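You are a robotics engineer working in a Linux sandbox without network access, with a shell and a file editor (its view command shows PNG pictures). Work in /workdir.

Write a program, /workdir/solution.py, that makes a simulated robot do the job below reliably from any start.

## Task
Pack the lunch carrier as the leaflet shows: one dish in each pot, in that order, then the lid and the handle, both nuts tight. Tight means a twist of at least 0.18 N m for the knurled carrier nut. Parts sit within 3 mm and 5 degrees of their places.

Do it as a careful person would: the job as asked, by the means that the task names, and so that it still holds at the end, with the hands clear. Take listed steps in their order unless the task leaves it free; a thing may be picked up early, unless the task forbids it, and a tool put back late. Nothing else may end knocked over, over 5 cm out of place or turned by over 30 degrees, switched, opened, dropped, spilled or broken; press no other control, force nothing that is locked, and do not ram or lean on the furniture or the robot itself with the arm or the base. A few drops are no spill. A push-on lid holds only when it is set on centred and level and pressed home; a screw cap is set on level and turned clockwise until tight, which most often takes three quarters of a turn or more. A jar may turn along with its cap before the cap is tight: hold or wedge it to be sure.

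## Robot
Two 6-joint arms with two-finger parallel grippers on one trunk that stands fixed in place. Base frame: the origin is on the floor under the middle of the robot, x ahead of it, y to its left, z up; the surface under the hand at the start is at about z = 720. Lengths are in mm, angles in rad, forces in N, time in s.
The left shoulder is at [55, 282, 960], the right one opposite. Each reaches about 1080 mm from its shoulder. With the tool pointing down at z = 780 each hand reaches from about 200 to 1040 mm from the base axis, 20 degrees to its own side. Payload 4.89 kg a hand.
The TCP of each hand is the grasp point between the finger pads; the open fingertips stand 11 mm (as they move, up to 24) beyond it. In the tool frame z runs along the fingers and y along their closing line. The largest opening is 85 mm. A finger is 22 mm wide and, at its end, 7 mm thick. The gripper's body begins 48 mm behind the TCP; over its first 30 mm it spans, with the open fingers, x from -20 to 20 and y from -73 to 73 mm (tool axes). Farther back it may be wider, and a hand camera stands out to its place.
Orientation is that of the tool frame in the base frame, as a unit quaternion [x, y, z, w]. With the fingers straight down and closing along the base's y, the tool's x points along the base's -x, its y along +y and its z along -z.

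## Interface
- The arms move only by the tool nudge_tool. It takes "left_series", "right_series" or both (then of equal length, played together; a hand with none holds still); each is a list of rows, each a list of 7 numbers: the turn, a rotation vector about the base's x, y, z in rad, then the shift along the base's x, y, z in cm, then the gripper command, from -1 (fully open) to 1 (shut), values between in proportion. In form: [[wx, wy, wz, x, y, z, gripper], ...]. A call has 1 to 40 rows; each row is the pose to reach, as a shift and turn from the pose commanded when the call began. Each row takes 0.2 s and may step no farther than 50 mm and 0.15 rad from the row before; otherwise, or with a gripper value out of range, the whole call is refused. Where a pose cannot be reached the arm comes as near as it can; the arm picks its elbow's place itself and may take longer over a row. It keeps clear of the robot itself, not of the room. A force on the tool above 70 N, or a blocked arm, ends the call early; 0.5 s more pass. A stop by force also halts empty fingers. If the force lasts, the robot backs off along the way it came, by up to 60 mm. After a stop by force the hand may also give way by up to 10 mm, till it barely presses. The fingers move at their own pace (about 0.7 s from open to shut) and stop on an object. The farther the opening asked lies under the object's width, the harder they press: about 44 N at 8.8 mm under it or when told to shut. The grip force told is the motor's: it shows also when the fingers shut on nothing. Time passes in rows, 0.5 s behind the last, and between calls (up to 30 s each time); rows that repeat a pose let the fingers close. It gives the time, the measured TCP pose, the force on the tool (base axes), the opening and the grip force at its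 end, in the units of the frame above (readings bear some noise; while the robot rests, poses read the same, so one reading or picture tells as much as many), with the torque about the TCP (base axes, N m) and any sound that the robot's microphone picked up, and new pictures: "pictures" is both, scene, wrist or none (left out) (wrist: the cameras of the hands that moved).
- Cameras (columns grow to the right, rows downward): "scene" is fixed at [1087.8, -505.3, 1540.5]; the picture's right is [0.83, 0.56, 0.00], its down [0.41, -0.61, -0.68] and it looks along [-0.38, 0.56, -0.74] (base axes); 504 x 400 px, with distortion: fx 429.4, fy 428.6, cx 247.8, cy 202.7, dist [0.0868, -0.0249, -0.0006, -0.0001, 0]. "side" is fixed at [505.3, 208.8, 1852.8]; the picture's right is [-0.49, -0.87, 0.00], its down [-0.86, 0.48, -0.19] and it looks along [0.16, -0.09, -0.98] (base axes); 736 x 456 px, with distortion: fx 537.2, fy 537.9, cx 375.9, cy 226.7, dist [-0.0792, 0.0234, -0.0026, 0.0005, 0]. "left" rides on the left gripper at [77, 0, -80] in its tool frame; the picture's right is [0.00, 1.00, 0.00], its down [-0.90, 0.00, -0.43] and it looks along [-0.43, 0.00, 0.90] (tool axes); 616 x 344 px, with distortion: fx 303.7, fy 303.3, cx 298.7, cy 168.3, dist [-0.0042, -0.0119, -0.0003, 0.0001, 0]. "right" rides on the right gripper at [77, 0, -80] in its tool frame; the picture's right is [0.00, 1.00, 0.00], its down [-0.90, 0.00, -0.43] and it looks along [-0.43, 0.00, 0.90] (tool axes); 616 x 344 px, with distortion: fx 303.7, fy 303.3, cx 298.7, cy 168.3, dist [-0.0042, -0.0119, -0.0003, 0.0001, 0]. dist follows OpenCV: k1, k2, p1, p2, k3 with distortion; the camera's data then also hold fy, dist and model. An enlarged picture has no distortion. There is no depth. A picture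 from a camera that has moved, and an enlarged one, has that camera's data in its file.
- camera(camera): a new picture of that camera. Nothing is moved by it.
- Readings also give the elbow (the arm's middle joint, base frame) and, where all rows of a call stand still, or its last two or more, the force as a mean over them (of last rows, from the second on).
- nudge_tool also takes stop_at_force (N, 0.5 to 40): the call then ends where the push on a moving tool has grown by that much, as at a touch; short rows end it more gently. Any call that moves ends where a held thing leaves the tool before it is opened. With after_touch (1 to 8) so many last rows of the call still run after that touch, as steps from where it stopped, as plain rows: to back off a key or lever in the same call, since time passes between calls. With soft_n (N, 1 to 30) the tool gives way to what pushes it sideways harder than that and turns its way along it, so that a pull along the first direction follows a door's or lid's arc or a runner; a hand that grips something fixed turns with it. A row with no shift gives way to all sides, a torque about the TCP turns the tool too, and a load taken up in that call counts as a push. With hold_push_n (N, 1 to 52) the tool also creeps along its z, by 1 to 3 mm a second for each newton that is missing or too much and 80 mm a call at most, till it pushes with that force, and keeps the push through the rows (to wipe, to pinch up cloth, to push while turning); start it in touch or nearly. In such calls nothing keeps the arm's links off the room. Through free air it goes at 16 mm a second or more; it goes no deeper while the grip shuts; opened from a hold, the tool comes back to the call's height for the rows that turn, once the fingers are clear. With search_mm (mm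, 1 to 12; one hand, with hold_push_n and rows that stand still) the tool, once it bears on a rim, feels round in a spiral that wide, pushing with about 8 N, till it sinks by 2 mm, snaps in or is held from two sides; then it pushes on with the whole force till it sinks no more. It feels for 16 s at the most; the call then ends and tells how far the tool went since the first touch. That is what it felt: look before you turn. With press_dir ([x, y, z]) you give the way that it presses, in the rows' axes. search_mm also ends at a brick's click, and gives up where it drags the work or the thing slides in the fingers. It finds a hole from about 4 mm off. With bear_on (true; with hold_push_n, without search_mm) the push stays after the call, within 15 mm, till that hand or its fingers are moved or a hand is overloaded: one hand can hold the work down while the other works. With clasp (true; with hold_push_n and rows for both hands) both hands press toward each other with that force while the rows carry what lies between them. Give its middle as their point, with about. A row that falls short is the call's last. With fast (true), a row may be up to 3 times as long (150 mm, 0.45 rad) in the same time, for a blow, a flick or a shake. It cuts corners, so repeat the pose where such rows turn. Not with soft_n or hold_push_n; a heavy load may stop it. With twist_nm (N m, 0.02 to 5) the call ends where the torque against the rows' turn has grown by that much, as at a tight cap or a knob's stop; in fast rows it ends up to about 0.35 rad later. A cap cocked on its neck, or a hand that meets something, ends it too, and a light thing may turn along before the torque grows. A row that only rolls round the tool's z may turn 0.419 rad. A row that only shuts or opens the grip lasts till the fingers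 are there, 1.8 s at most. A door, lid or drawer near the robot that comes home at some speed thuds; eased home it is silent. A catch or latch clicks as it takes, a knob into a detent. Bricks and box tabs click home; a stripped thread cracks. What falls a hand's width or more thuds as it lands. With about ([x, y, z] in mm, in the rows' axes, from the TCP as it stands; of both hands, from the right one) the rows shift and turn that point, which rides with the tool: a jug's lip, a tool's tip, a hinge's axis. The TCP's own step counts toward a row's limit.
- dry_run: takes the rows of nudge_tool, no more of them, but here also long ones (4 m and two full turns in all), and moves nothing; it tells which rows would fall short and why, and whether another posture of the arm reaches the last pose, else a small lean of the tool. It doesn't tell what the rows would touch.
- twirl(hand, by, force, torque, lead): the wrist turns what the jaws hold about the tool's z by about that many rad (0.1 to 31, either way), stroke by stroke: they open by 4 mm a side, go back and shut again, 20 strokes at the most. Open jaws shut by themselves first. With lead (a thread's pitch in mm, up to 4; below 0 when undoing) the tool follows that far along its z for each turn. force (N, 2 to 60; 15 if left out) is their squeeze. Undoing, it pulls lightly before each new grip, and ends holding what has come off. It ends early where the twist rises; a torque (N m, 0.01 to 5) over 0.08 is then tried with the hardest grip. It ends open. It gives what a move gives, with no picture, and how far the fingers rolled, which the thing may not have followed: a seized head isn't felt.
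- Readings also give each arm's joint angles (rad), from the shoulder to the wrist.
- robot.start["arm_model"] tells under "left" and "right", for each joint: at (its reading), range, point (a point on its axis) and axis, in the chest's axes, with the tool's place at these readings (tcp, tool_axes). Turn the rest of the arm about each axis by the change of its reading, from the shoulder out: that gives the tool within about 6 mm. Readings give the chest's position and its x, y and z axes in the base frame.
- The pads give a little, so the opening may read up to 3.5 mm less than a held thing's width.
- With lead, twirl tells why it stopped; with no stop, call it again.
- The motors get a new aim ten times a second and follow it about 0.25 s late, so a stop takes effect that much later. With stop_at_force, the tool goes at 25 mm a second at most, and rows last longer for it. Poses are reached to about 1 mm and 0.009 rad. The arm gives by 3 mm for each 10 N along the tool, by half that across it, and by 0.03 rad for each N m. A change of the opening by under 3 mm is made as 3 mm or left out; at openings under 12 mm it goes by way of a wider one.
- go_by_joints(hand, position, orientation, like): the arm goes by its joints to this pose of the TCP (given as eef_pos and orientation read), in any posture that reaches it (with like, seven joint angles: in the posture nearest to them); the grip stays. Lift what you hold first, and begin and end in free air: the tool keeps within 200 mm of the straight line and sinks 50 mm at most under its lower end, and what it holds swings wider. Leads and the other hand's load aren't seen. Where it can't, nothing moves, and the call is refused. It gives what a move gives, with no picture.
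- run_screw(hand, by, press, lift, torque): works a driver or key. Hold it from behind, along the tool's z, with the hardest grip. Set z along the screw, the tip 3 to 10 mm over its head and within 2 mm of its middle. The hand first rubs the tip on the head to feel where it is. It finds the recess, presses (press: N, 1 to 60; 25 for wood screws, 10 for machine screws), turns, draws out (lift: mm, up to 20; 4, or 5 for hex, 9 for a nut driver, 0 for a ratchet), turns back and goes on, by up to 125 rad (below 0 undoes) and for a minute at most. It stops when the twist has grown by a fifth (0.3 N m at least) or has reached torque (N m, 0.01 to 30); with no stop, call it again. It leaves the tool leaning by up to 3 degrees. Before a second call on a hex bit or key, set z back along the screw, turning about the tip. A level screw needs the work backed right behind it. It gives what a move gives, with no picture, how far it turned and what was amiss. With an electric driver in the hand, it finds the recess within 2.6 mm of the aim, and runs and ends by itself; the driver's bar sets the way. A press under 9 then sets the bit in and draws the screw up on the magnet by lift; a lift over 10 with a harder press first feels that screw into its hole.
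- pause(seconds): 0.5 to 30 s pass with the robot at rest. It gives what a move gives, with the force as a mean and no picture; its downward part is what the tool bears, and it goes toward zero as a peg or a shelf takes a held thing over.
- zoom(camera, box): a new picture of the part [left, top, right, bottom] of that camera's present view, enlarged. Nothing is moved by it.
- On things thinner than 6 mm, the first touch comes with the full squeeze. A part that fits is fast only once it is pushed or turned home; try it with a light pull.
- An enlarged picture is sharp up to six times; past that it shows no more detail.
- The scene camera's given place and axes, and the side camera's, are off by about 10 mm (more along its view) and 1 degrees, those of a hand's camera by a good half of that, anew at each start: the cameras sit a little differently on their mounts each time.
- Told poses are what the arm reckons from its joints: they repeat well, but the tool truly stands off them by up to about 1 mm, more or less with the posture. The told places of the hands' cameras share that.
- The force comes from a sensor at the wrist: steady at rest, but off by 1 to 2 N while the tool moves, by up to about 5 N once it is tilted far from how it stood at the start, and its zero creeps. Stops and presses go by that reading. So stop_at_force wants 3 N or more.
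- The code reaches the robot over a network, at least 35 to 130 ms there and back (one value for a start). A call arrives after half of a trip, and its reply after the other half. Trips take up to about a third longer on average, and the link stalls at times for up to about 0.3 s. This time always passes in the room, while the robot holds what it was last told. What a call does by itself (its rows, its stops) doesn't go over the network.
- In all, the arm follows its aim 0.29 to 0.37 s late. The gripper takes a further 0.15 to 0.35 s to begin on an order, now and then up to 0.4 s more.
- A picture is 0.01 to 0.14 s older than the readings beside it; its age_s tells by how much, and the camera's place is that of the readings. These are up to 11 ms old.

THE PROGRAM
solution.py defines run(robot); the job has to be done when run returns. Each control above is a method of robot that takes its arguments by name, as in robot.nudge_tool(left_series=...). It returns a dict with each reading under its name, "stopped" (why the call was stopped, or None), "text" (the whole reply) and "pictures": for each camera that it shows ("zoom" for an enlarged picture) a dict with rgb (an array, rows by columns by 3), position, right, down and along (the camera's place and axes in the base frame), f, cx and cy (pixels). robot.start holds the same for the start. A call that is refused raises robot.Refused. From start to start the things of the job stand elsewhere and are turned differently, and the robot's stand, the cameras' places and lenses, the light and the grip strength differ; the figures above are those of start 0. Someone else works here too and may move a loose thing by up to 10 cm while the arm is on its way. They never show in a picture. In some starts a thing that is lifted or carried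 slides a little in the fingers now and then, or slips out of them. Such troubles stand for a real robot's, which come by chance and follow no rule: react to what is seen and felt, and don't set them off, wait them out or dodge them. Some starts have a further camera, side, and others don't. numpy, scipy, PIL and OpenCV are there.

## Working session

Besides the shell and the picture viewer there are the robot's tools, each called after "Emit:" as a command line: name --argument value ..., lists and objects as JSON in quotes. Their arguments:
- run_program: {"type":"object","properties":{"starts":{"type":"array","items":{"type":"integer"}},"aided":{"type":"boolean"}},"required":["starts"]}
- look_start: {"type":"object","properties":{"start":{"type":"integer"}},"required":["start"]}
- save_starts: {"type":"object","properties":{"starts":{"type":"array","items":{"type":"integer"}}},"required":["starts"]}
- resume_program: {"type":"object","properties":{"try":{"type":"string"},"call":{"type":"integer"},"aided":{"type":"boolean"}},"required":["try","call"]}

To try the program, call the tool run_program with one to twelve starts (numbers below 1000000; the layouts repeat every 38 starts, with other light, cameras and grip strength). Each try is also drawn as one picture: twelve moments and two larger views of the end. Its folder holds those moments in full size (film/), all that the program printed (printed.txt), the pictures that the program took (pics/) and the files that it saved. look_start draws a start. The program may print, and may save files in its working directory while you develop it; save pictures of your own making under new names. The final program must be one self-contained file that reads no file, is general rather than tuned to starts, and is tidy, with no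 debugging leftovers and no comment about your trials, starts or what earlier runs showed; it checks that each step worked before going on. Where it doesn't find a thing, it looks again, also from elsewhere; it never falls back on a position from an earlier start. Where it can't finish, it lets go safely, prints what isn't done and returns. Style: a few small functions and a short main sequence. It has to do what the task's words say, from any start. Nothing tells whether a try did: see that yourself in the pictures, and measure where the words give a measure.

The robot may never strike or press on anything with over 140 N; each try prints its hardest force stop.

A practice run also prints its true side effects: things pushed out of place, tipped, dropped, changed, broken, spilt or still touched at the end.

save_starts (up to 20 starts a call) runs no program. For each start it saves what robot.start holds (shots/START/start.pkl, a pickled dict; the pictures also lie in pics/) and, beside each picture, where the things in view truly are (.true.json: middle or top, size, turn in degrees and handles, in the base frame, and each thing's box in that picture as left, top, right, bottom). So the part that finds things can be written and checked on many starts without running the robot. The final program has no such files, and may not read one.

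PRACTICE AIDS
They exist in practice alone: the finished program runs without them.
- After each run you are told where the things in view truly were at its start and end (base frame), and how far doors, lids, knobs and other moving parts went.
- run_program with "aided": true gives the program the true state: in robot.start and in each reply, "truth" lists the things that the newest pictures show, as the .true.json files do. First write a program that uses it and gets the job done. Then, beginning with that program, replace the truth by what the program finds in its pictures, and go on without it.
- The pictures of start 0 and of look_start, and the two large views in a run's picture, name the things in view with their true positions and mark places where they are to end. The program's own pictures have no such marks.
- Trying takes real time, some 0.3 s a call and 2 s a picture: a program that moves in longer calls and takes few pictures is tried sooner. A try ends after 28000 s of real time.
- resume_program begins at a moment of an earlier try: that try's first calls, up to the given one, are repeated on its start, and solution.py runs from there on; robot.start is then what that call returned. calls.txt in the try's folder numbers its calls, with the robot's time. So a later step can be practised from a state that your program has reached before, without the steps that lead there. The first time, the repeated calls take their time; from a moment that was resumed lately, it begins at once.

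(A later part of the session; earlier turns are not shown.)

View /tmp/a.png

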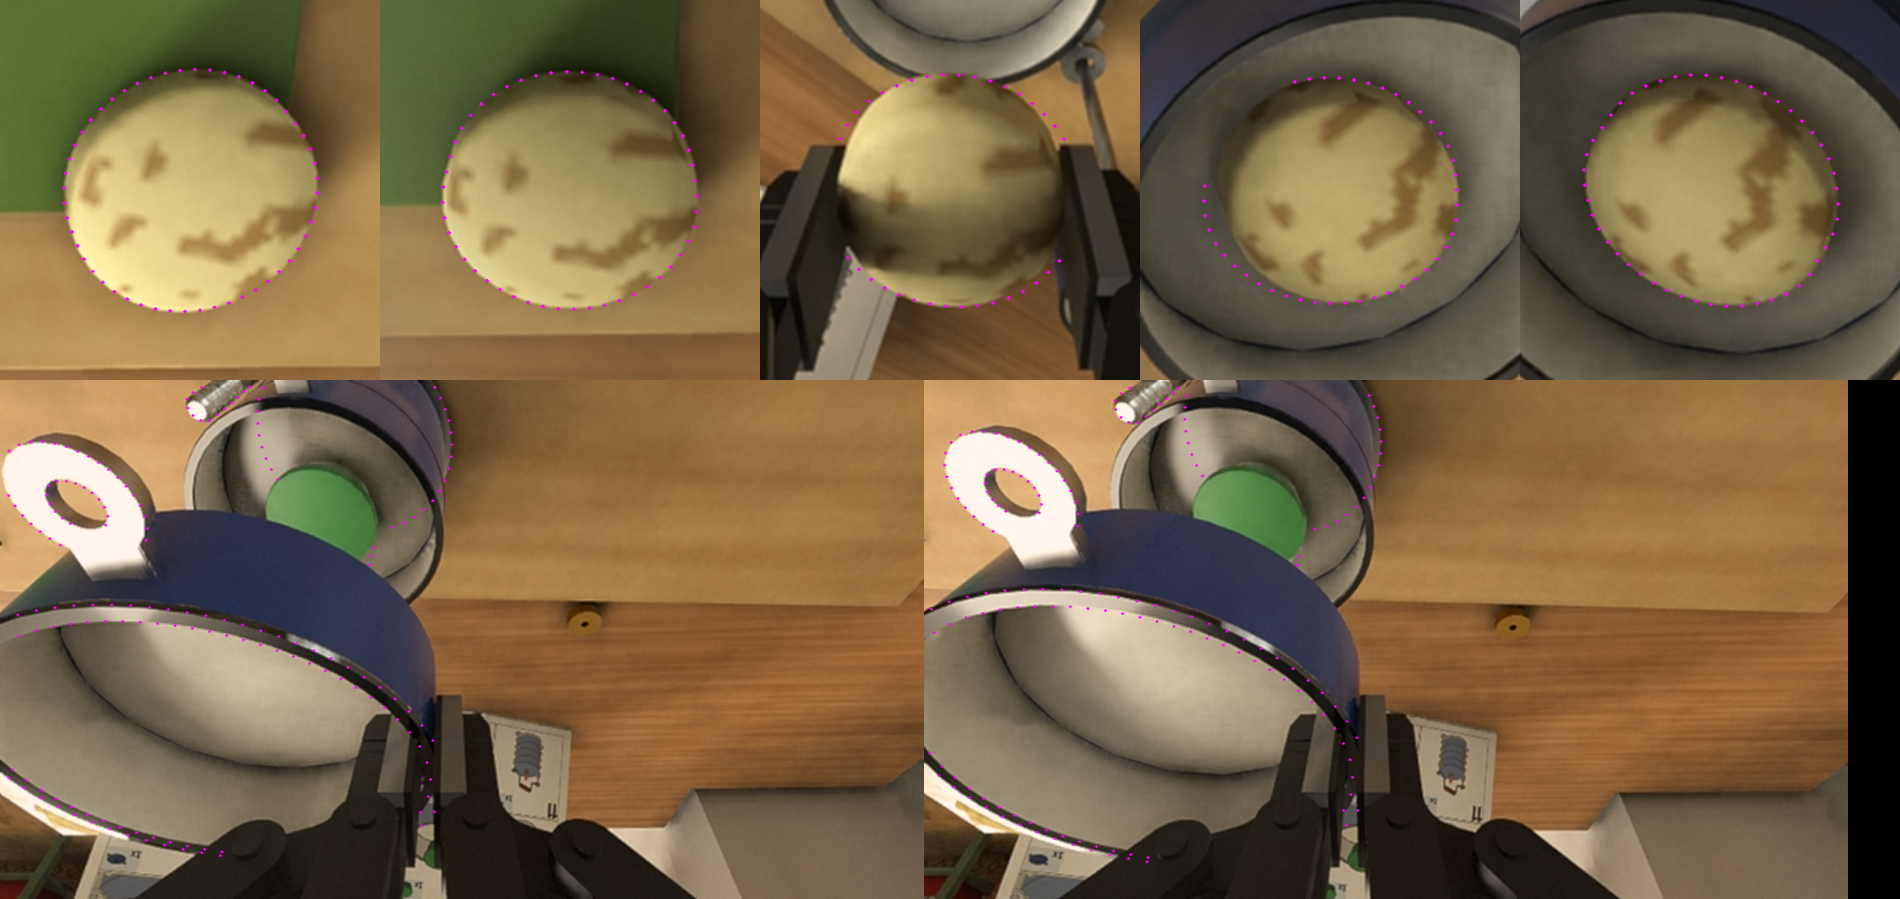

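```bash
cd /workdir; wc -l src/*.py; cat src/a_shapes.py src/b_sight.py
```

```text
  288 src/a_shapes.py
  245 src/b_sight.py
  158 src/c_hand.py
  378 src/d_job.py
  144 src/e_nuts.py
   24 src/f_main.py
 1237 total
"""Packs the lunch carrier: four pots with a dish in each, the lid, the handle and two nuts.

The parts are found by colour and measured by fitting their shapes to the edges in the hand
cameras' pictures. Lengths are in mm and angles in rad; a pose is a 4 x 4 matrix.
"""
import math
from dataclasses import dataclass, replace
from functools import lru_cache
from itertools import islice

import cv2
import numpy as np
from numpy.linalg import inv, norm
from scipy.optimize import least_squares
from scipy.spatial.transform import Rotation

X, Y, Z = np.eye(3)


class Trouble(Exception):
    """A step did not work, and may be tried again."""


class GiveUp(Exception):
    """The job cannot be finished."""


# ---------------------------------------------------------------- geometry

def pose(place=(0, 0, 0), turn=(0, 0, 0)):
    T = np.eye(4)
    T[:3, :3] = Rotation.from_rotvec(turn).as_matrix()
    T[:3, 3] = place
    return T


def turned(angle, axis=Z):
    return pose(turn=angle * axis)


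def apply(T, points):
    return np.asarray(points, float) @ np.swapaxes(T[..., :3, :3], -1, -2) + (
        T[:3, 3] if T.ndim == 2 else T[:, None, :3, 3])


def unit(v):
    return v / np.maximum(norm(v, axis=-1, keepdims=True), 1e-9)


def rotvec(T):
    return Rotation.from_matrix(T[:3, :3]).as_rotvec()


def swing(a, b):
    """The shortest turn from direction a to direction b."""
    return unit(np.cross(a, b)) * math.acos(np.clip(a @ b, -1, 1))


def tilt(T):
    return math.acos(np.clip(T[2, 2], -1, 1))


def heading(T):
    return math.atan2(T[1, 0] - T[0, 1], T[0, 0] + T[1, 1])


def levelled(T, pivot):
    """T turned level about this point of its own."""
    return pose(apply(T, pivot), swing(T[:3, 2], Z)) @ pose(turn=rotvec(T)) @ pose(-pivot)


def raised(T, height):
    return pose(height * Z) @ T


def distance(a, b):
    return norm(a[:3, 3] - b[:3, 3])


def around(count):
    return (np.arange(count) - count // 2) * math.tau / count


def circle(radius, z, count=64):
    a = around(count)
    return np.column_stack([radius * np.cos(a), radius * np.sin(a), np.full(count, z)])


@dataclass(eq=False)
class Piece:
    """A convex body of revolution, perhaps with a bore."""
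    profile: list       # (radius, height) pairs
    T: np.ndarray = None
    bore: float = -1
    rings: list = ()    # (radius, height) of the circles that show on its top
    outline: float = 0  # how far its outline can be trusted to show: polished flanks mirror the table
    weight: float = 1   # of its edges in a fit

    def __post_init__(self):
        self.T = pose() if self.T is None else self.T
        radii, heights = zip(*self.profile)
        self.tube = np.r_[inv(self.T).ravel(), self.bore, max(radii), min(heights), max(heights)]
        self.skin = apply(self.T, np.vstack([circle(r, z) for r, z in self.profile]))
        self.loops = [apply(self.T, circle(r, z)) for r, z in self.rings]


def rod(start, end, radius, **more):
    line = np.subtract(end, start)
    return Piece([(radius, 0), (radius, norm(line))], pose(start, swing(Z, unit(line))), **more)


def tubes(pieces, T):
    """The pieces at pose T as plain tubes, one a row: base-to-tube matrix, radii and heights."""
    rows = np.array([piece.tube for piece in pieces])
    rows[:, :16] = (rows[:, :16].reshape(-1, 4, 4) @ inv(T)).reshape(-1, 16)
    return rows


def blocked(solids, eye, points):
    """For each tube and point, whether the tube stands between the point and the eye."""
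    frames, (bore, radius, low, high) = solids[:, :16].reshape(-1, 4, 4), solids[:, 16:].T[..., None]
    a = apply(frames, points)
    d = apply(frames, [eye]) - a + 1e-9
    first, last = np.clip(np.sort([(low + 0.3 - a[..., 2]) / d[..., 2],
                                   (high - 0.3 - a[..., 2]) / d[..., 2]], axis=0), 0, 1)
    aa, ad, dd = (p[..., 0] * q[..., 0] + p[..., 1] * q[..., 1] for p, q in ((a, a), (a, d), (d, d)))
    r0, r1, least = (np.sqrt(abs(aa + 2 * t * ad + t * t * dd))
                     for t in (first, last, np.clip(-ad / dd, first, last)))
    return (last > first) & (least < radius - 0.3) & (np.maximum(r0, r1) > bore + 0.3)


def clearance(solids, points):
    """The least distance from any of the points to any of the tubes."""
    frames, (bore, radius, low, high) = solids[:, :16].reshape(-1, 4, 4), solids[:, 16:].T[..., None]
    a = apply(frames, points)
    r, z = np.hypot(a[..., 0], a[..., 1]), a[..., 2]
    return np.maximum(np.maximum(r - radius, bore - r), np.maximum(low - z, z - high)).min(initial=99)


# ---------------------------------------------------------------- the parts

BOARD = 730                     # about the height of what the parts stand on
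DOWN = turned(math.pi, Y)       # fingers straight down, the camera on the robot's side
ROD_X, ROD_TOP = 68, 171.5      # the frame's rods; each part's x runs through its two ears
POT_SEAT, POT_STEP, POT_FLOOR, LID_SEAT, HANDLE_SEAT = 6, 34, 6, 142, 150
NUT_START, NUT_SEAT, NUT_PITCH = 160, 153.5, 1.0


def fingertip(width):
    """How far the fingertips stand beyond the TCP at this opening."""
    return 24 - 57.15 * (0.9948 - math.sqrt(1 - (width / 114.3 - 0.102) ** 2))


@dataclass
class Grip:
    width: float        # of what is between the fingers
    squeeze: float      # the opening to ask for
    wide: float         # the opening to come with
    loose: float        # the opening to let go with
    point: tuple        # where the pads meet the part
    bite: float         # how far the fingertips reach past that point
    ways: list          # turns of the whole grasp: (about the part's axis, of the hand, lean, its axis)

    def pose(self, swivel, spin, lean, axis):
        """The tool's pose in the part's frame."""
        rise = 5 * abs(math.sin(lean))      # keeps the corner of a leaning finger off the table
        return (turned(swivel) @ pose(self.point + (rise if abs(lean) < 2 else -2 - rise) * Z) @ turned(spin)
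                @ turned(lean, axis) @ DOWN @ pose((self.bite - fingertip(self.width)) * Z))


@dataclass(eq=False)
class Kind:
    name: str
    pieces: list        # its origin is the middle of its foot
    colour: tuple       # log red/green, log blue/green and log brightness, against the wood
    patch: tuple        # radius and height of the patch that has this colour
    grip: Grip
    spins: int          # in how many ways, turned about its axis, it may be taken and put down
    entry: float = None     # the height at which a rod enters it
    shading: float = 1      # how much brightness counts in its edges, beside colour

    def __post_init__(self):
        self.points = np.vstack([piece.skin[::4] for piece in self.pieces])
        self.middle = Z * self.points[:, 2].max() / 2
        self.radius = norm(self.points - self.middle, axis=1).max()
        self.eared = self.spins <= 2


def ears(radius, top, tab):
    return [piece for side in (1, -1) for piece in (
        Piece([(radius, top - 4), (radius, top)], pose(side * ROD_X * X), bore=4, rings=[(radius, top), (4, top)]),
        Piece([(6.5, top - 4), (6.5, top + 1)], pose(side * tab * X)))]


def leaning(most, swivels=(0,), spins=(0,), axis=Y):
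    sizes = 0, 0.1, 0.2, 0.3, 0.45, 0.6, 0.8, 1, 1.3, 1.6, 1.9, 2.2
    leans = sorted({side * lean for lean in sizes for side in (1, -1) if lean <= most})
    return [(swivel, spin, lean, axis) for lean in leans for swivel in swivels for spin in spins]


def dish(name, pieces, colour, width, squeeze, height, bite):
    return Kind(name, pieces, colour, (width / 2 - 1, 20),
                Grip(width, squeeze, width + 16, width + 6, (0, 0, height), bite, leaning(1.0)), 24, shading=0.35)


THREADS = [Piece([(3.05, 150), (3.05, ROD_TOP - 1), (2.2, ROD_TOP)], pose(s * ROD_X * X), outline=1) for s in (1, -1)]
FRAME = Kind('frame', [Piece([(58, 0), (58, 6)], rings=[(58, 6)])] + THREADS + [
    piece for s in (1, -1) for piece in (rod((s * ROD_X, 0, 6), (s * ROD_X, 0, 150), 2.85, outline=1),
                                         Piece([(11, 0), (11, 7)], pose(s * 60 * X)))],
             (-0.2, 0.32, 0.2), (58, 6), None, 1)
POT = Kind('pot', [Piece([(54.35, 34), (54.35, 38)], bore=50.8, rings=[(54.35, 36.5), (50.8, 36.5)]),
                   Piece([(53.5, 4), (53.5, 34)], bore=51), Piece([(49, 0), (49, 6)])] + ears(9.5, 30, 59),
           (-0.18, 0.26, 0.25), (50, 20),
           Grip(5, 0, 30, 16, (0, 52.3, 28), 8, leaning(0.3, (0, 0.2, -0.2), around(2))), 2, entry=26)
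LID = Kind('lid', [Piece([(55, 4), (55, 7)], rings=[(55, 6.7)]), Piece([(49, 0), (49, 4)]),
                   Piece([(11, 18), (11, 26.5), (9.5, 28)], outline=0.5), Piece([(7.5, 7), (7.5, 18)])]
           + ears(9.5, 8, 57), (-0.48, 0.84, -0.25), (55, 8),
           Grip(22, 0, 45, 36, (0, 0, 22), 9, leaning(0.45, spins=[math.pi / 2])), 2, entry=4)
HANDLE = Kind('handle', [Piece([(7, -31), (8.75, -20), (8.75, 20), (7, 31)], pose(52.5 * Z, swing(Z, X)), outline=1)] + [
    piece for s in (1, -1) for piece in (rod((s * 35, 0, 15), (s * 35, 0, 52), 2.5),
                                         rod((s * 56, 0, 4), (s * 35, 0, 15), 2.5))] + ears(12, 4, 56),
              (0.5, 0.17, -0.43), (14, 55),
              Grip(17.5, 0, 36, 30, (0, 0, 52.5), 14, leaning(0.45, axis=X)), 2, entry=0)
NUT = Kind('nut', [Piece([(13.5, 7), (13.5, 16)], rings=[(3, 16), (13.5, 16)], outline=0.7),
                   Piece([(6, 0), (6, 7)], outline=0.7)], (0.08, -0.46, -0.3), (13.5, 12),
           Grip(27, 24, 42, 35, (0, 0, 11.5), 4, leaning(2.2)), 24, entry=0, shading=0.6)
DISHES = [
    dish('corn cake', [Piece([(26, 0), (28, 4.6), (27.8, 15), (25.4, 18.5), (19, 23)], outline=1)],
         (-0.14, 0.05, 0.42), 56, 48, 11, 6),
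    dish('pork patty', [Piece([(25.2, 0), (27, 4.8), (27, 13.4), (26, 16.2), (23, 20)], outline=1)],
         (0.17, 0.13, -0.35), 54, 51, 11, 6),
    dish('sauce tub', [Piece([(24.5, 17.7), (24.5, 22)], outline=1), Piece([(18.6, 0), (23.4, 17.7)], outline=1)],
         (-0.75, -0.13, -0.08), 49, 47, 18, 12),
    dish('flan', [Piece([(27, 19), (27, 20)], rings=[(27, 20), (23.9, 20)]), Piece([(21, 0), (25.5, 19)])],
         (0.15, -0.5, 0.03), 54, 47, 18, 12)]


class Part:
    """One thing: its pose is kept relative to what carries it, a hand or the frame, if any."""

    def __init__(self, kind):
        self.kind, self.on, self.local = kind, None, None
        self.home = self.seat = None        # where it was picked up, and its place in the frame

    @property
    def known(self):
        return self.local is not None and getattr(self.on, 'known', True)

    @property
    def T(self):
        return self.local if self.on is None else self.on.T @ self.local

    @T.setter
    def T(self, T):
        self.local = T if self.on is None else inv(self.on.T) @ T

    def rest_on(self, carrier):
        T, self.on = self.T, carrier
        self.T = T

    @property
    def middle(self):
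        return apply(self.T, self.kind.middle)

    @property
    def points(self):
        return apply(self.T, self.kind.points)


def solids_of(parts):
    return np.vstack([np.empty((0, 20))] + [tubes(part.kind.pieces, part.T) for part in parts])


@lru_cache(maxsize=None)
def gripper(width):
    """The gripper's pieces and points on their surfaces, in the tool frame."""
    tip, bars = fingertip(width), []
    for side in (1, -1):
        for half, out, back, radius in ((11, 4, 4, 4), (11, 5, 12, 5), (11, 6, 21, 6), (11, 7, 31, 7),
                                        (20, 14, 47, 13)):
            bars.append((np.array([-half, side * (width / 2 + out), tip - back]), 2 * half * X, radius))
        bars.append((np.array([-20, side * (width / 3 + 27), -58]), 40 * X, 18))
    bars += [(np.array([-57, 0, -98]), 157 * X, 25), (-132 * Z, 60 * Z, 38), (-260 * Z, 130 * Z, 46)]
    pieces = [rod(start, start + line, radius) for start, line, radius in bars]
    points = [apply(piece.T, circle(radius, z, max(8, radius)))
              for piece, (_, line, radius) in zip(pieces, bars)
              for z in np.linspace(0, norm(line), int(norm(line) / max(7, radius / 2)) + 1)]
    return pieces, np.vstack(points)


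# ---------------------------------------------------------------- seeing

WORK_AREA, CELL = ((460, 1080), (-560, 700)), 3     # where parts are looked for, and how finely
GOOD_MATCH, FAIR_MATCH = 0.6, 0.5


def camera_pose(picture):
    axes = Rotation.from_matrix(np.column_stack([picture[k] for k in ('right', 'down', 'along')]))
    return pose(picture['position'], axes.as_rotvec())


class View:
    """One undistorted picture of a hand camera, as log colour ratios and log brightness."""

    def __init__(self, picture, hand):
        red, green, blue = cv2.split(cv2.GaussianBlur(np.log(picture['rgb'].astype(np.float32) + 12), (0, 0), 1))
        self.colour = cv2.merge([red - green, blue - green, (red + green + blue) / 3])
        self.f, self.centre = picture['f'], np.array([picture['cx'], picture['cy']])
        self.hand, self.told = hand, camera_pose(picture)
        self.hidden_by = self.fingers = tubes(gripper(round(hand.width))[0][:12], hand.T)

    def behind(self, parts):
        """This view, minding what these parts hide."""
        self.hidden_by = np.vstack([self.fingers, solids_of(parts)])
        return self

    @property
    def eye(self):
        return self.told @ self.hand.mount

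    def pixels(self, seen):
        return seen[..., :2] / np.maximum(seen[..., 2:], 1) * self.f + self.centre

    def project(self, points):
        return self.pixels(apply(inv(self.eye), points))

    def contains(self, pixels):
        return np.all((pixels > 3) & (pixels < np.array(self.colour.shape[1::-1]) - 4), axis=-1)

    def sample(self, pixels):
        return cv2.remap(self.colour, pixels.astype(np.float32), None, cv2.INTER_LINEAR,
                         borderMode=cv2.BORDER_REPLICATE)


def contours(kind, M, view):
    """Points on the part's outlines and rings, each with its normal in the picture, weight and piece."""
    eye, found = inv(M)[:3, 3], [np.zeros((0, 7))]
    for index, piece in enumerate(kind.pieces):
        loops = [(ring, 1) for ring in piece.loops if unit(eye - ring[0]) @ piece.T[:3, 2] > 0.15]
        if piece.outline:
            hull = cv2.convexHull(view.pixels(apply(M, piece.skin)).astype(np.float32), returnPoints=False)
            loops.append((piece.skin[hull.ravel()], piece.outline))
        for loop, weight in loops:
            loop = np.vstack([loop, loop[:1]])
            steps = np.diff(view.pixels(apply(M, loop)), axis=0)
            arc = np.r_[0, np.cumsum(norm(steps, axis=1) + 1e-6)]
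            count = int(np.clip(arc[-1] / 8, 18, 64))
            at = (np.arange(count) + 0.5) * arc[-1] / count
            found.append(np.column_stack([np.interp(at, arc, column) for column in loop.T] + [
                unit(steps[np.searchsorted(arc, at) - 1]) @ [[0, -1], [1, 0]],
                np.full(count, weight * piece.weight), np.full(count, index)]))
    return np.vstack(found)


def trace(kind, T, view):
    """The part's edges that this view should show: points, pixels, normals and weights."""
    rows = contours(kind, inv(view.eye) @ T, view)
    points = apply(T, rows[:, :3])
    pixels = view.project(points)
    hidden = blocked(np.vstack([tubes(kind.pieces, T), view.hidden_by]), view.eye[:3, 3], points)
    hidden[rows[:, 6].astype(int), np.arange(len(rows))] = False
    keep = ~hidden.any(axis=0) & view.contains(pixels)
    return rows[keep, :3], pixels[keep], rows[keep, 3:5], rows[keep, 5]


def contrast(kind, step):
    return norm(step * np.float32([1.5, 1.5, kind.shading]), axis=-1)


def nearest_edges(kind, view, pixels, normals, reach):
    """For each point, the offset along its normal of a strong edge near it, and that edge's strength."""
    s = np.arange(-reach - 1, reach + 1.01, 0.5)
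    line = pixels[:, None] + s[:, None] * normals[:, None]
    profile = sum(view.sample(line + k * normals[:, None, ::-1] * [1, -1]) for k in (-2, 0, 2)) / 3
    slope, s = contrast(kind, profile[:, 2:] - profile[:, :-2]), s[2:-2]
    before, here, after = slope[:, :-2], slope[:, 1:-1], slope[:, 2:]
    peaks = np.where((here >= before) & (here > after), here, 0)
    best = np.arange(len(pixels)), np.argmax(np.sqrt(peaks) * np.exp(-(s / reach) ** 2), axis=1)
    bend = np.minimum((before - 2 * here + after)[best], -1e-9)
    return s[best[1]] + np.clip(0.25 * (before - after)[best] / bend, -0.5, 0.5), peaks[best]


def fit(kind, views, T, reaches=(9, 6, 5, 4, 3, 2), free=(1,) * 6, with_mount=False):
    """Moves T, and perhaps the camera's mount, till the part's edges lie on those in the views.

    free tells which turns and shifts of T, in the part's axes, are allowed.
    """
    for reach in reaches:
        stiffness = np.diag(np.where(np.r_[free, [with_mount] * 6], np.tile([40] * 3 + [0.03] * 3, 2), 1e12))
        pull = np.zeros(12)
        for view in views:
            points, pixels, normals, weights = trace(kind, T, view)
            if len(points) < 6:
                continue
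            offsets, strengths = nearest_edges(kind, view, pixels, normals, reach)
            M = inv(view.eye) @ T
            seen = apply(M, points)
            g = np.column_stack([normals, -np.sum(normals * seen[:, :2], 1) / seen[:, 2]]) * view.f / seen[:, 2:]
            h = g @ M[:3, :3]
            J = np.hstack([np.cross(points, h), h, -np.cross(seen, g), -g])
            weights = weights * np.minimum(strengths / 0.08, 1) / (1 + (offsets / (0.35 * reach)) ** 2)
            stiffness += J.T @ (J * weights[:, None])
            pull += J.T @ (weights * offsets)
        step = np.linalg.solve(stiffness, pull)
        T = T @ pose(step[3:6], step[:3])
        if with_mount:
            views[0].hand.mount = views[0].hand.mount @ pose(step[9:], step[6:9])
    return T


def match(kind, views, T):
    """The share of the part's edges that lie on an edge of the picture, in the worst view."""
    shares = []
    for view in views:
        _, pixels, normals, weights = trace(kind, T, view)
        if len(pixels) < 8:
            return 0
        offsets, strengths = nearest_edges(kind, view, pixels, normals, 4)
        shares.append(np.average(np.minimum(strengths / 0.04, 1) / (1 + (offsets / 1.6) ** 4), weights=weights))
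    return min(shares)


def best_shift(kind, T, view, reach):
    """The shift in pixels that lays the part's edges best on those of the picture."""
    _, pixels, normals, _ = trace(kind, T, view)
    if len(pixels) < 6:
        return np.zeros(2)
    some, s = slice(None, None, 1 + len(pixels) // 110), np.arange(-reach, reach + 1, 2.0)
    shifts = np.stack(np.meshgrid(s, s), axis=-1).reshape(-1, 1, 2)
    outer, inner = (view.sample(shifts + (pixels + k * normals)[some]) for k in (1.5, -1.5))
    return shifts[np.argmax(np.minimum(contrast(kind, outer - inner), 0.25).mean(axis=1)), 0]


def align(kind, views, T, reach=48, with_mount=False):
    """A coarse fit from farther off, by shifting only."""
    middle, mount = apply(T, kind.middle), views[0].hand.mount
    aims = [view.project(middle) + best_shift(kind, T, view, reach) for view in views]

    def misses(p):
        change = pose(p[3:6], p[6:] / 100) if with_mount else np.eye(4)
        return np.concatenate([view.pixels(apply(inv(view.eye @ change), middle + p[:3])) - aim
                               for view, aim in zip(views, aims)] + [p * np.repeat([0.2, 0.2, 2], 3)])

    p = least_squares(misses, np.zeros(9)).x
    if with_mount:
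        views[0].hand.mount = mount @ pose(p[3:6], p[6:] / 100)
    return pose(p[:3]) @ T


def best_spin(kind, views, T):
    """T turned about its own axis till the ears or rods lie on edges."""
    def evidence(spun):
        total = 0
        for view in views:
            _, pixels, normals, _ = trace(kind, spun, view)
            line = pixels[:, None] + np.array([-2.5, 2.5])[:, None] * normals[:, None]
            ends = view.sample(line) if len(line) else np.zeros((1, 2, 3))
            total += np.minimum(contrast(kind, ends[:, 1] - ends[:, 0]), 0.25).mean()
        return total
    return max((T @ turned(a / 2) for a in around(72)), key=evidence)


def postures(kind):
    """The ways in which the part may lie, the likeliest first."""
    if kind in (FRAME, HANDLE):
        return [turned(a / 2) for a in around(48 if kind is HANDLE else 12)]
    tilts = {NUT: [0.3, 0.7, 1.1, 1.57], DISHES[2]: [0.4, 0.9, 1.3]}.get(kind, [0.2, 0.45])
    return [np.eye(4)] + [turned(a) @ turned(lean, X) for lean in tilts for a in around(8)]


def nearest_spin(kind, T, wanted):
    """The pose that looks like T and is turned most like the wanted one."""
    angle = heading(inv(T) @ wanted)
    return T @ turned(round(angle / math.pi) * math.pi if kind.eared else angle)


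def settle(kind, views, T):
    """The final fit. What may as well stand level is taken to stand level."""
    T = fit(kind, views, T, (6, 4, 3, 2))
    level = fit(kind, views, levelled(T, kind.middle), (6, 4, 3, 2), (0, 0, 1, 1, 1, 1))
    return level if match(kind, views, level) > match(kind, views, T) - 0.04 else T


def recognise(kind, views, guess, enough=0.85):
    """The best pose of such a part near the guess, and how well it matches."""
    best = fit(kind, views, guess)
    score = match(kind, views, best)
    for posture in [pose(turn=rotvec(guess))] + postures(kind):
        if score > enough:
            break
        T = fit(kind, views, align(kind, views, pose(apply(guess, kind.middle)) @ posture @ pose(-kind.middle)))
        if kind.eared and kind is not HANDLE:
            T = fit(kind, views, best_spin(kind, views, T))
        share = match(kind, views, T)
        if share > score + 0.01:
            best, score = T, share
    best = settle(kind, views, best)
    return best, match(kind, views, best)


def table_map(view, height, area):
    """The picture laid flat on the plane at this height, and where it shows that plane."""
    grid = np.stack(np.meshgrid(*(np.arange(*span, CELL) for span in area), [height], indexing='ij'), axis=-1)[:, :, 0]
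    pixels = view.project(grid)
    hidden = blocked(view.fingers, view.eye[:3, 3], grid[::4, ::4].reshape(-1, 3)).any(axis=0)
    hidden = cv2.resize(hidden.reshape(grid[::4, ::4].shape[:2]).astype(np.float32), grid.shape[1::-1])
    return grid, view.sample(pixels), view.contains(pixels) & (hidden == 0)


def wood_colour(views):
    maps = [table_map(view, BOARD, ((600, 950), (-300, 450))) for view in views]
    colours = np.vstack([colour[shown] for _, colour, shown in maps])
    return np.median(colours[(colours[:, 0] > 0.05) & (colours[:, 1] < -0.1)], axis=0)


def likeness(kind, colours, view):
    spread = np.array([0.07, 0.1, 0.25]) + 0.2 * np.abs(kind.colour)
    return np.exp(-np.sum(((colours - view.hand.wood - kind.colour) / spread) ** 2, axis=-1) / 2)


def sightings(kind, views, foot):
    """Places where such a part's foot may be, by the colour and size of its patch, the best first."""
    radius, height = kind.patch
    r = norm(np.indices((61, 61)) - 30, axis=0) * CELL / radius
    disc, ring = (np.float32(mask / mask.sum()) for mask in (r < 0.85, (r > 1.2) & (r < 1.5)))
    best = 0
    for view in views:
        grid, colours, shown = table_map(view, foot + height, WORK_AREA)
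        best = np.maximum(best, cv2.filter2D(np.float32(likeness(kind, colours, view) * shown), -1, disc - ring))
    while best.max() > 0.04:
        near = norm(grid - grid[np.unravel_index(np.argmax(best), best.shape)], axis=-1) < kind.radius
        yield np.average(grid[near], axis=0, weights=np.maximum(best[near] - best.max() / 2, 0)) - height * Z
        best[near] = 0
```

```bash
cd /workdir; cat src/c_hand.py; cat src/e_nuts.py src/f_main.py
```

```text
# ---------------------------------------------------------------- the arms

SAFE_HEIGHT = BOARD + 255       # here the hand and its load clear everything
LONGEST, MOST_SPIN, MOST_LEAN = 810, 2.35, 1.2
GENTLE = 1.7                    # N: holds a dish, and is far from denting it
FINEST = 0.42                   # mm a pixel: pictures are enlarged no further


def attitude(T):
    """The tool's lean from straight down, about x and y, and its spin about the vertical."""
    lean = swing(-Z, T[:3, 2])
    return np.r_[lean[:2], heading(pose(turn=-lean) @ T @ DOWN)]


def tool(place, lean_x=0, lean_y=0, spin=0):
    return pose(place, (lean_x, lean_y, 0)) @ turned(spin) @ DOWN


def backed(T, length):
    return T @ pose(-length * Z)


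class Hand:
    def __init__(self, robot, side):
        self.robot, self.side, self.out = robot, side, 1 if side == 'left' else -1
        self.shoulder = np.add(robot.start['chest position'], robot.start['arm_model'][side]['point'][0])
        self.read(robot.start)
        self.opening, self.load = 85, None
        self.lens = robot.start['pictures'][side]
        self.camera = inv(self.T) @ camera_pose(self.lens)
        self.mount, self.wood = np.eye(4), None     # the camera's error in place, and its colour of wood

    def read(self, reply):
        place, turn, self.moment, self.width, self.force = (
            reply[f'{self.side}_{name}'] for name in ('eef_pos', 'orientation', 'moment', 'grip_width', 'grip_force'))
        self.T = pose(place, Rotation.from_quat(turn).as_rotvec())

    def wrist(self, T):
        """The wrist's three joints for this pose, from the tool to the forearm."""
        last = T[:3, 3] - 242 * T[:3, 2]
        x, y, _ = last - self.shoulder
        bearing = math.atan2(y, x) + self.out * math.asin(134 / max(math.hypot(x, y), 134))
        across = np.array([-math.sin(bearing), math.cos(bearing), 0])
        middle = last - 100 * unit(np.cross(T[:3, 2], across))
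        return np.array([last, middle, middle + self.out * 134 * across])

    def stretch(self, T):
        return norm(self.wrist(T)[2] - self.shoulder)

    def strain(self, T):
        """How awkward this pose is. The wrist is kept in from the left, where the table meets a wall."""
        *lean, spin = attitude(T)
        stretch = self.stretch(T)
        if stretch > LONGEST or abs(spin) > MOST_SPIN or norm(lean) > MOST_LEAN:
            return math.inf
        return (max(stretch - 765, 0) + max(self.wrist(T)[0, 1] - 330, 0)) / 25 + 0.3 * abs(spin) + 1.5 * norm(lean)

    def eased(self, T):
        """The pose, leaning as much as it takes to be in reach."""
        axis = unit(np.cross(T[:3, 3] - self.shoulder, Z))
        leans = [pose(T[:3, 3], lean * axis) @ pose(turn=rotvec(T)) for lean in np.arange(0, 0.9, 0.03)]
        return next((U for U in leans if self.stretch(U) <= LONGEST), leans[-1])

    def play(self, steps, **guard):
        """Runs through these (pose, opening) steps in one call. Tells why it stopped, if it did."""
        rows = [np.r_[rotvec(T @ inv(self.T)), (T - self.T)[:3, 3] / 10,
                      np.clip(1 - (opening - 0.4) / 42.55, -1, 1)].tolist() for T, opening in steps]
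        reply = self.robot.nudge_tool(**{self.side + '_series': rows}, **guard)
        self.read(reply)
        self.opening = steps[-1][1]
        return reply['stopped']

    def grip(self, opening):
        if opening != self.opening:
            self.play([(self.T, opening)] * 2)

    def pinch(self, opening):
        """Closes on something soft in small steps, just till it is held."""
        self.play([(self.T, opening + more) for more in (10.5, 7, 3.5, 0, 0, 0)])
        while self.force < GENTLE and self.opening > opening - 5:
            self.play([(self.T, self.opening - 3.5)] * 3)

    def holds(self, kind):
        if kind in DISHES:
            return self.force > GENTLE / 4
        return self.force > GENTLE and abs(self.width - kind.grip.width) < 3

    def go(self, goal, step=40, touch=None):
        """Moves straight to the goal, by step mm a row. With touch, tells whether that force ended the move."""
        for _ in range(12):
            here, there = (np.r_[T[:3, 3], attitude(T)] for T in (self.T, goal))
            count = math.ceil(max(distance(self.T, goal) / step, norm((there - here)[3:]) / 0.14, 1))
            line = np.linspace(here, there, count + 1)[1:21]
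            steps = [(tool(p[:3], *p[3:]), self.opening) for p in line]
            stopped = self.play(steps + steps[-1:], **({'stop_at_force': touch} if touch else {}))
            if self.load and not self.holds(self.load.kind):
                raise Trouble(f'the {self.load.kind.name} slipped out of the fingers')
            if stopped and 'left the tool' not in stopped:
                if touch:
                    return True
                raise Trouble(f'the {self.side} arm was stopped: {stopped}')
            if not stopped and count == len(line):
                break
        if distance(self.T, goal) > 6:
            raise Trouble(f'the {self.side} arm fell short')
        return False

    def aloft(self, T):
        return self.eased(raised(T, max(SAFE_HEIGHT - T[2, 3], 0)))

    def travel(self, goal):
        """Goes up, across and down."""
        if norm((goal - self.T)[:2, 3]) > 40:
            for T in (self.T, goal):
                if T[2, 3] < SAFE_HEIGHT - 5:
                    self.go(self.aloft(T))
        self.go(goal)

    def park(self):
        home = tool((420, 330 * self.out, SAFE_HEIGHT + 65))
        if distance(self.T, home) > 10:
            self.travel(home)

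    def look(self, points=None, margin=12):
        """A picture, enlarged about these points if any are given."""
        size = np.array(self.lens['rgb'].shape[1::-1])
        middle, share = size / 2, 1
        if points is not None:
            seen = apply(inv(self.T @ self.camera @ self.mount), points)
            scale = self.lens['f'] / np.maximum(seen[:, 2:], 20)
            pixels = seen[:, :2] * scale + (self.lens['cx'], self.lens['cy'])
            low, high = np.clip([pixels.min(axis=0) - margin * scale.mean(), pixels.max(axis=0) + margin * scale.mean()],
                                0, size)
            middle, share = (low + high) / 2, np.clip(max(*(high - low) / size, FINEST * scale.mean()), 1 / 6, 1)
        corner = np.clip(middle - share * size / 2, 0, size - share * size)
        reply = self.robot.zoom(camera=self.side, box=np.r_[corner, corner + share * size].round(2).tolist())
        return View(reply['pictures']['zoom'], self)

    def calibrate(self, kind, foot):
        """Finds how the camera truly sits, from pictures of one part. Tells whether that worked."""
        low = foot + 215 * Z
        stations = [tool(low, spin=spin) for spin in (0, 2, -2)] + [tool(low + 185 * Z)]
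        for spin, pitch in ((0, 0.5), (self.out * math.pi / 2, -0.3)):
            aimed = turned(spin) @ turned(pitch, Y) @ DOWN
            stations.append(pose(foot + kind.middle - apply(aimed @ self.camera, (430 - 150 * max(pitch, 0)) * Z)) @ aimed)
        self.travel(stations[0])
        views = []
        for station in stations:
            self.go(self.eased(station))
            views.append(self.look(foot + circle(78, 20), 25))
        T = fit(kind, views, align(kind, views, pose(foot), with_mount=True), with_mount=True)
        T = fit(kind, views, best_spin(kind, views[:3], T), (5, 4, 3, 2, 2), with_mount=True)
        if match(kind, views, T) < 0.7:
            self.mount = np.eye(4)
            return False
        return True


# ---------------------------------------------------------------- turning the nuts

STROKE = 0.5        # the fingers clear the handle within this angle, either way
SNUG, FIRM, AMPLE = 0.13, 0.24, 0.38        # twists in N m; the task asks for 0.18


class Turner:
    """A hand at a nut on its rod. It turns the nut in short strokes and holds it in between,
    so that the carrier does not turn along with the other nut."""

    def __init__(self, table, hand, nut):
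        self.handle, self.hand, self.nut = table.handle, hand, nut
        self.snug = self.tight = False
        nut.local = pose(nut.local[:3, 3]) @ turned(math.pi * (nut.local[0, 3] > 0))    # camera outward
        leans = [x * X + y * Y for x in np.linspace(-0.3, 0.3, 21) for y in np.linspace(-0.4, 0, 14)]
        self.grasp = min((NUT.grip.pose(0, 0, norm(lean), unit(lean)) for lean in leans), key=self.awkwardness)

    def awkwardness(self, grasp):
        stretch = max(self.hand.stretch(self.nut.T @ turned(a) @ grasp) for a in (-STROKE, 0, STROKE))
        return max(stretch + 5 - LONGEST, 0) + norm(grasp[:2, 2] * (30, 60))

    def at(self, angle, lift=0):
        return raised(self.nut.T @ turned(angle) @ self.grasp, lift)

    def on_thread(self, angle):
        return self.at(angle, (angle - STROKE) / math.tau * NUT_PITCH), self.hand.opening

    def measure(self, lift=0):
        """Measures the nut from both ends of the stroke."""
        hand, nut, views = self.hand, self.nut, []
        hand.grip(NUT.grip.loose)
        for angle in (-STROKE, STROKE):
            hand.travel(hand.eased(self.at(angle, lift)))
            views.append(hand.look(nut.points, 8).behind([self.handle]))
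        T = fit(NUT, views, nut.T, (6, 5, 4, 3, 2, 2), (0, 0, 0, 1, 1, 1))
        if match(NUT, views, T) < FAIR_MATCH:
            raise Trouble('a nut is not where it had been')
        nut.T = T

    def take_hold(self, opening):
        self.hand.grip(NUT.grip.loose)
        self.hand.go(self.at(STROKE))
        self.hand.grip(opening)
        if abs(self.hand.width - NUT.grip.width) > 2.5:
            raise Trouble('the fingers missed a nut')

    def arrive(self):
        self.measure(30)
        self.hand.go(self.hand.eased(self.at(0, 20)))
        if self.hand.go(self.at(0), step=3, touch=4):
            raise Trouble('the fingers met something beside a nut')
        self.measure()
        self.take_hold(NUT.grip.squeeze)

    def run_down(self):
        """One quick, light stroke, which ends where the nut comes to bear."""
        self.take_hold(NUT.grip.squeeze)
        self.snug = bool(self.hand.play([self.on_thread(a) for a in np.linspace(STROKE, -STROKE, 9)[1:]], twist_nm=SNUG))
        self.nut.local[2, 3] = max(self.nut.local[2, 3] - STROKE / math.pi * NUT_PITCH, NUT_SEAT - 1)

    def twist(self, angle):
        self.hand.play([self.on_thread(angle)] * 5)
        return self.hand.moment[2]

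    def tighten(self):
        """One slow stroke with the hardest grip. The nut is tight when it withstands the twist."""
        self.hand.grip(NUT.grip.loose)
        self.hand.go(self.at(STROKE))
        zero, twists = self.twist(STROKE), []
        self.take_hold(0)
        for angle in np.linspace(STROKE, -STROKE, 26)[1:]:
            twists.append(self.twist(angle) - zero)
            self.tight = len(twists) > 3 and (min(twists[-4:]) > FIRM or min(twists[-2:]) > AMPLE)
            if self.tight:
                return


def face_robot(table, daring):
    """Turns the carrier by its handle, if need be, so that each hand has one rod on its side."""
    frame, handle = table.frame, table.handle
    skew = heading(frame.T) % math.pi - math.pi / 2
    if abs(skew) < 0.45:
        return
    choice = plan(table, handle, [handle.T @ turned(-skew)], 0, daring)
    if not choice:
        raise Trouble('no way to grasp the handle')
    hand, grasp, start, end = choice
    take(table, hand, handle, grasp, start)
    start, held = frame.T, inv(frame.T) @ hand.T
    try:
        for angle in np.linspace(0, heading(inv(handle.T) @ end), 13)[1:]:
            frame.T = start @ turned(angle)
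            hand.go(frame.T @ held, step=3)
    finally:
        release(hand, frame)
        handle.local = nearest_spin(HANDLE, handle.seat, handle.local)
    table.see(frame)


def start_nuts(table):
    """Sets a nut on each rod."""
    left = math.copysign(1, table.frame.T[1, 0])
    for nut, side in zip(table.nuts, (-left, left)):
        if nut.on is table.frame:
            table.see(nut)
        if nut.on is not table.frame or norm(nut.local[:2, 3] - (side * ROD_X, 0)) > 4:
            pack(table, nut, pose((side * ROD_X, 0, NUT_START)))


def turn_nuts(table):
    """Both nuts go down in step, or the first would lever up the lid."""
    nuts = sorted(table.nuts, key=lambda nut: -nut.T[1, 3])
    turners = [Turner(table, hand, nut) for hand, nut in zip(table.hands, nuts)]
    try:
        for turner in turners:
            turner.arrive()
        for _ in range(55):
            for turner in turners:
                if not turner.snug:
                    turner.run_down()
                elif not turner.tight and all(each.snug for each in turners):
                    turner.tighten()
    finally:
        for hand in table.hands:
            hand.grip(NUT.grip.loose)
    for turner in turners:
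        turner.measure()
        if not turner.tight or turner.nut.local[2, 3] > NUT_SEAT + 2.5:
            raise Trouble('a nut is not down and tight')


def fasten(table):
    for attempt in range(5):
        try:
            let_go(table)
            table.see(table.frame)
            face_robot(table, 0.7 * attempt)
            start_nuts(table)
            return turn_nuts(table)
        except Trouble as trouble:
            print(f'Trying again: {trouble}.')
    raise GiveUp('the nuts could not be tightened')


def withdraw(table):
    for _ in range(3):
        try:
            let_go(table)
            for hand in table.hands:
                hand.park()
            return
        except Trouble as trouble:
            print(f'Trying again: {trouble}.')


def run(robot):
    table = Table(robot)
    try:
        table.take_stock()
        for part, seat in stacking_list(table):
            pack(table, part, seat)
        fasten(table)
        print('The carrier is packed, and both nuts are tight.')
    except (GiveUp, Trouble, robot.Refused) as reason:
        print(f'The job is not done: {reason}.')
    withdraw(table)
```

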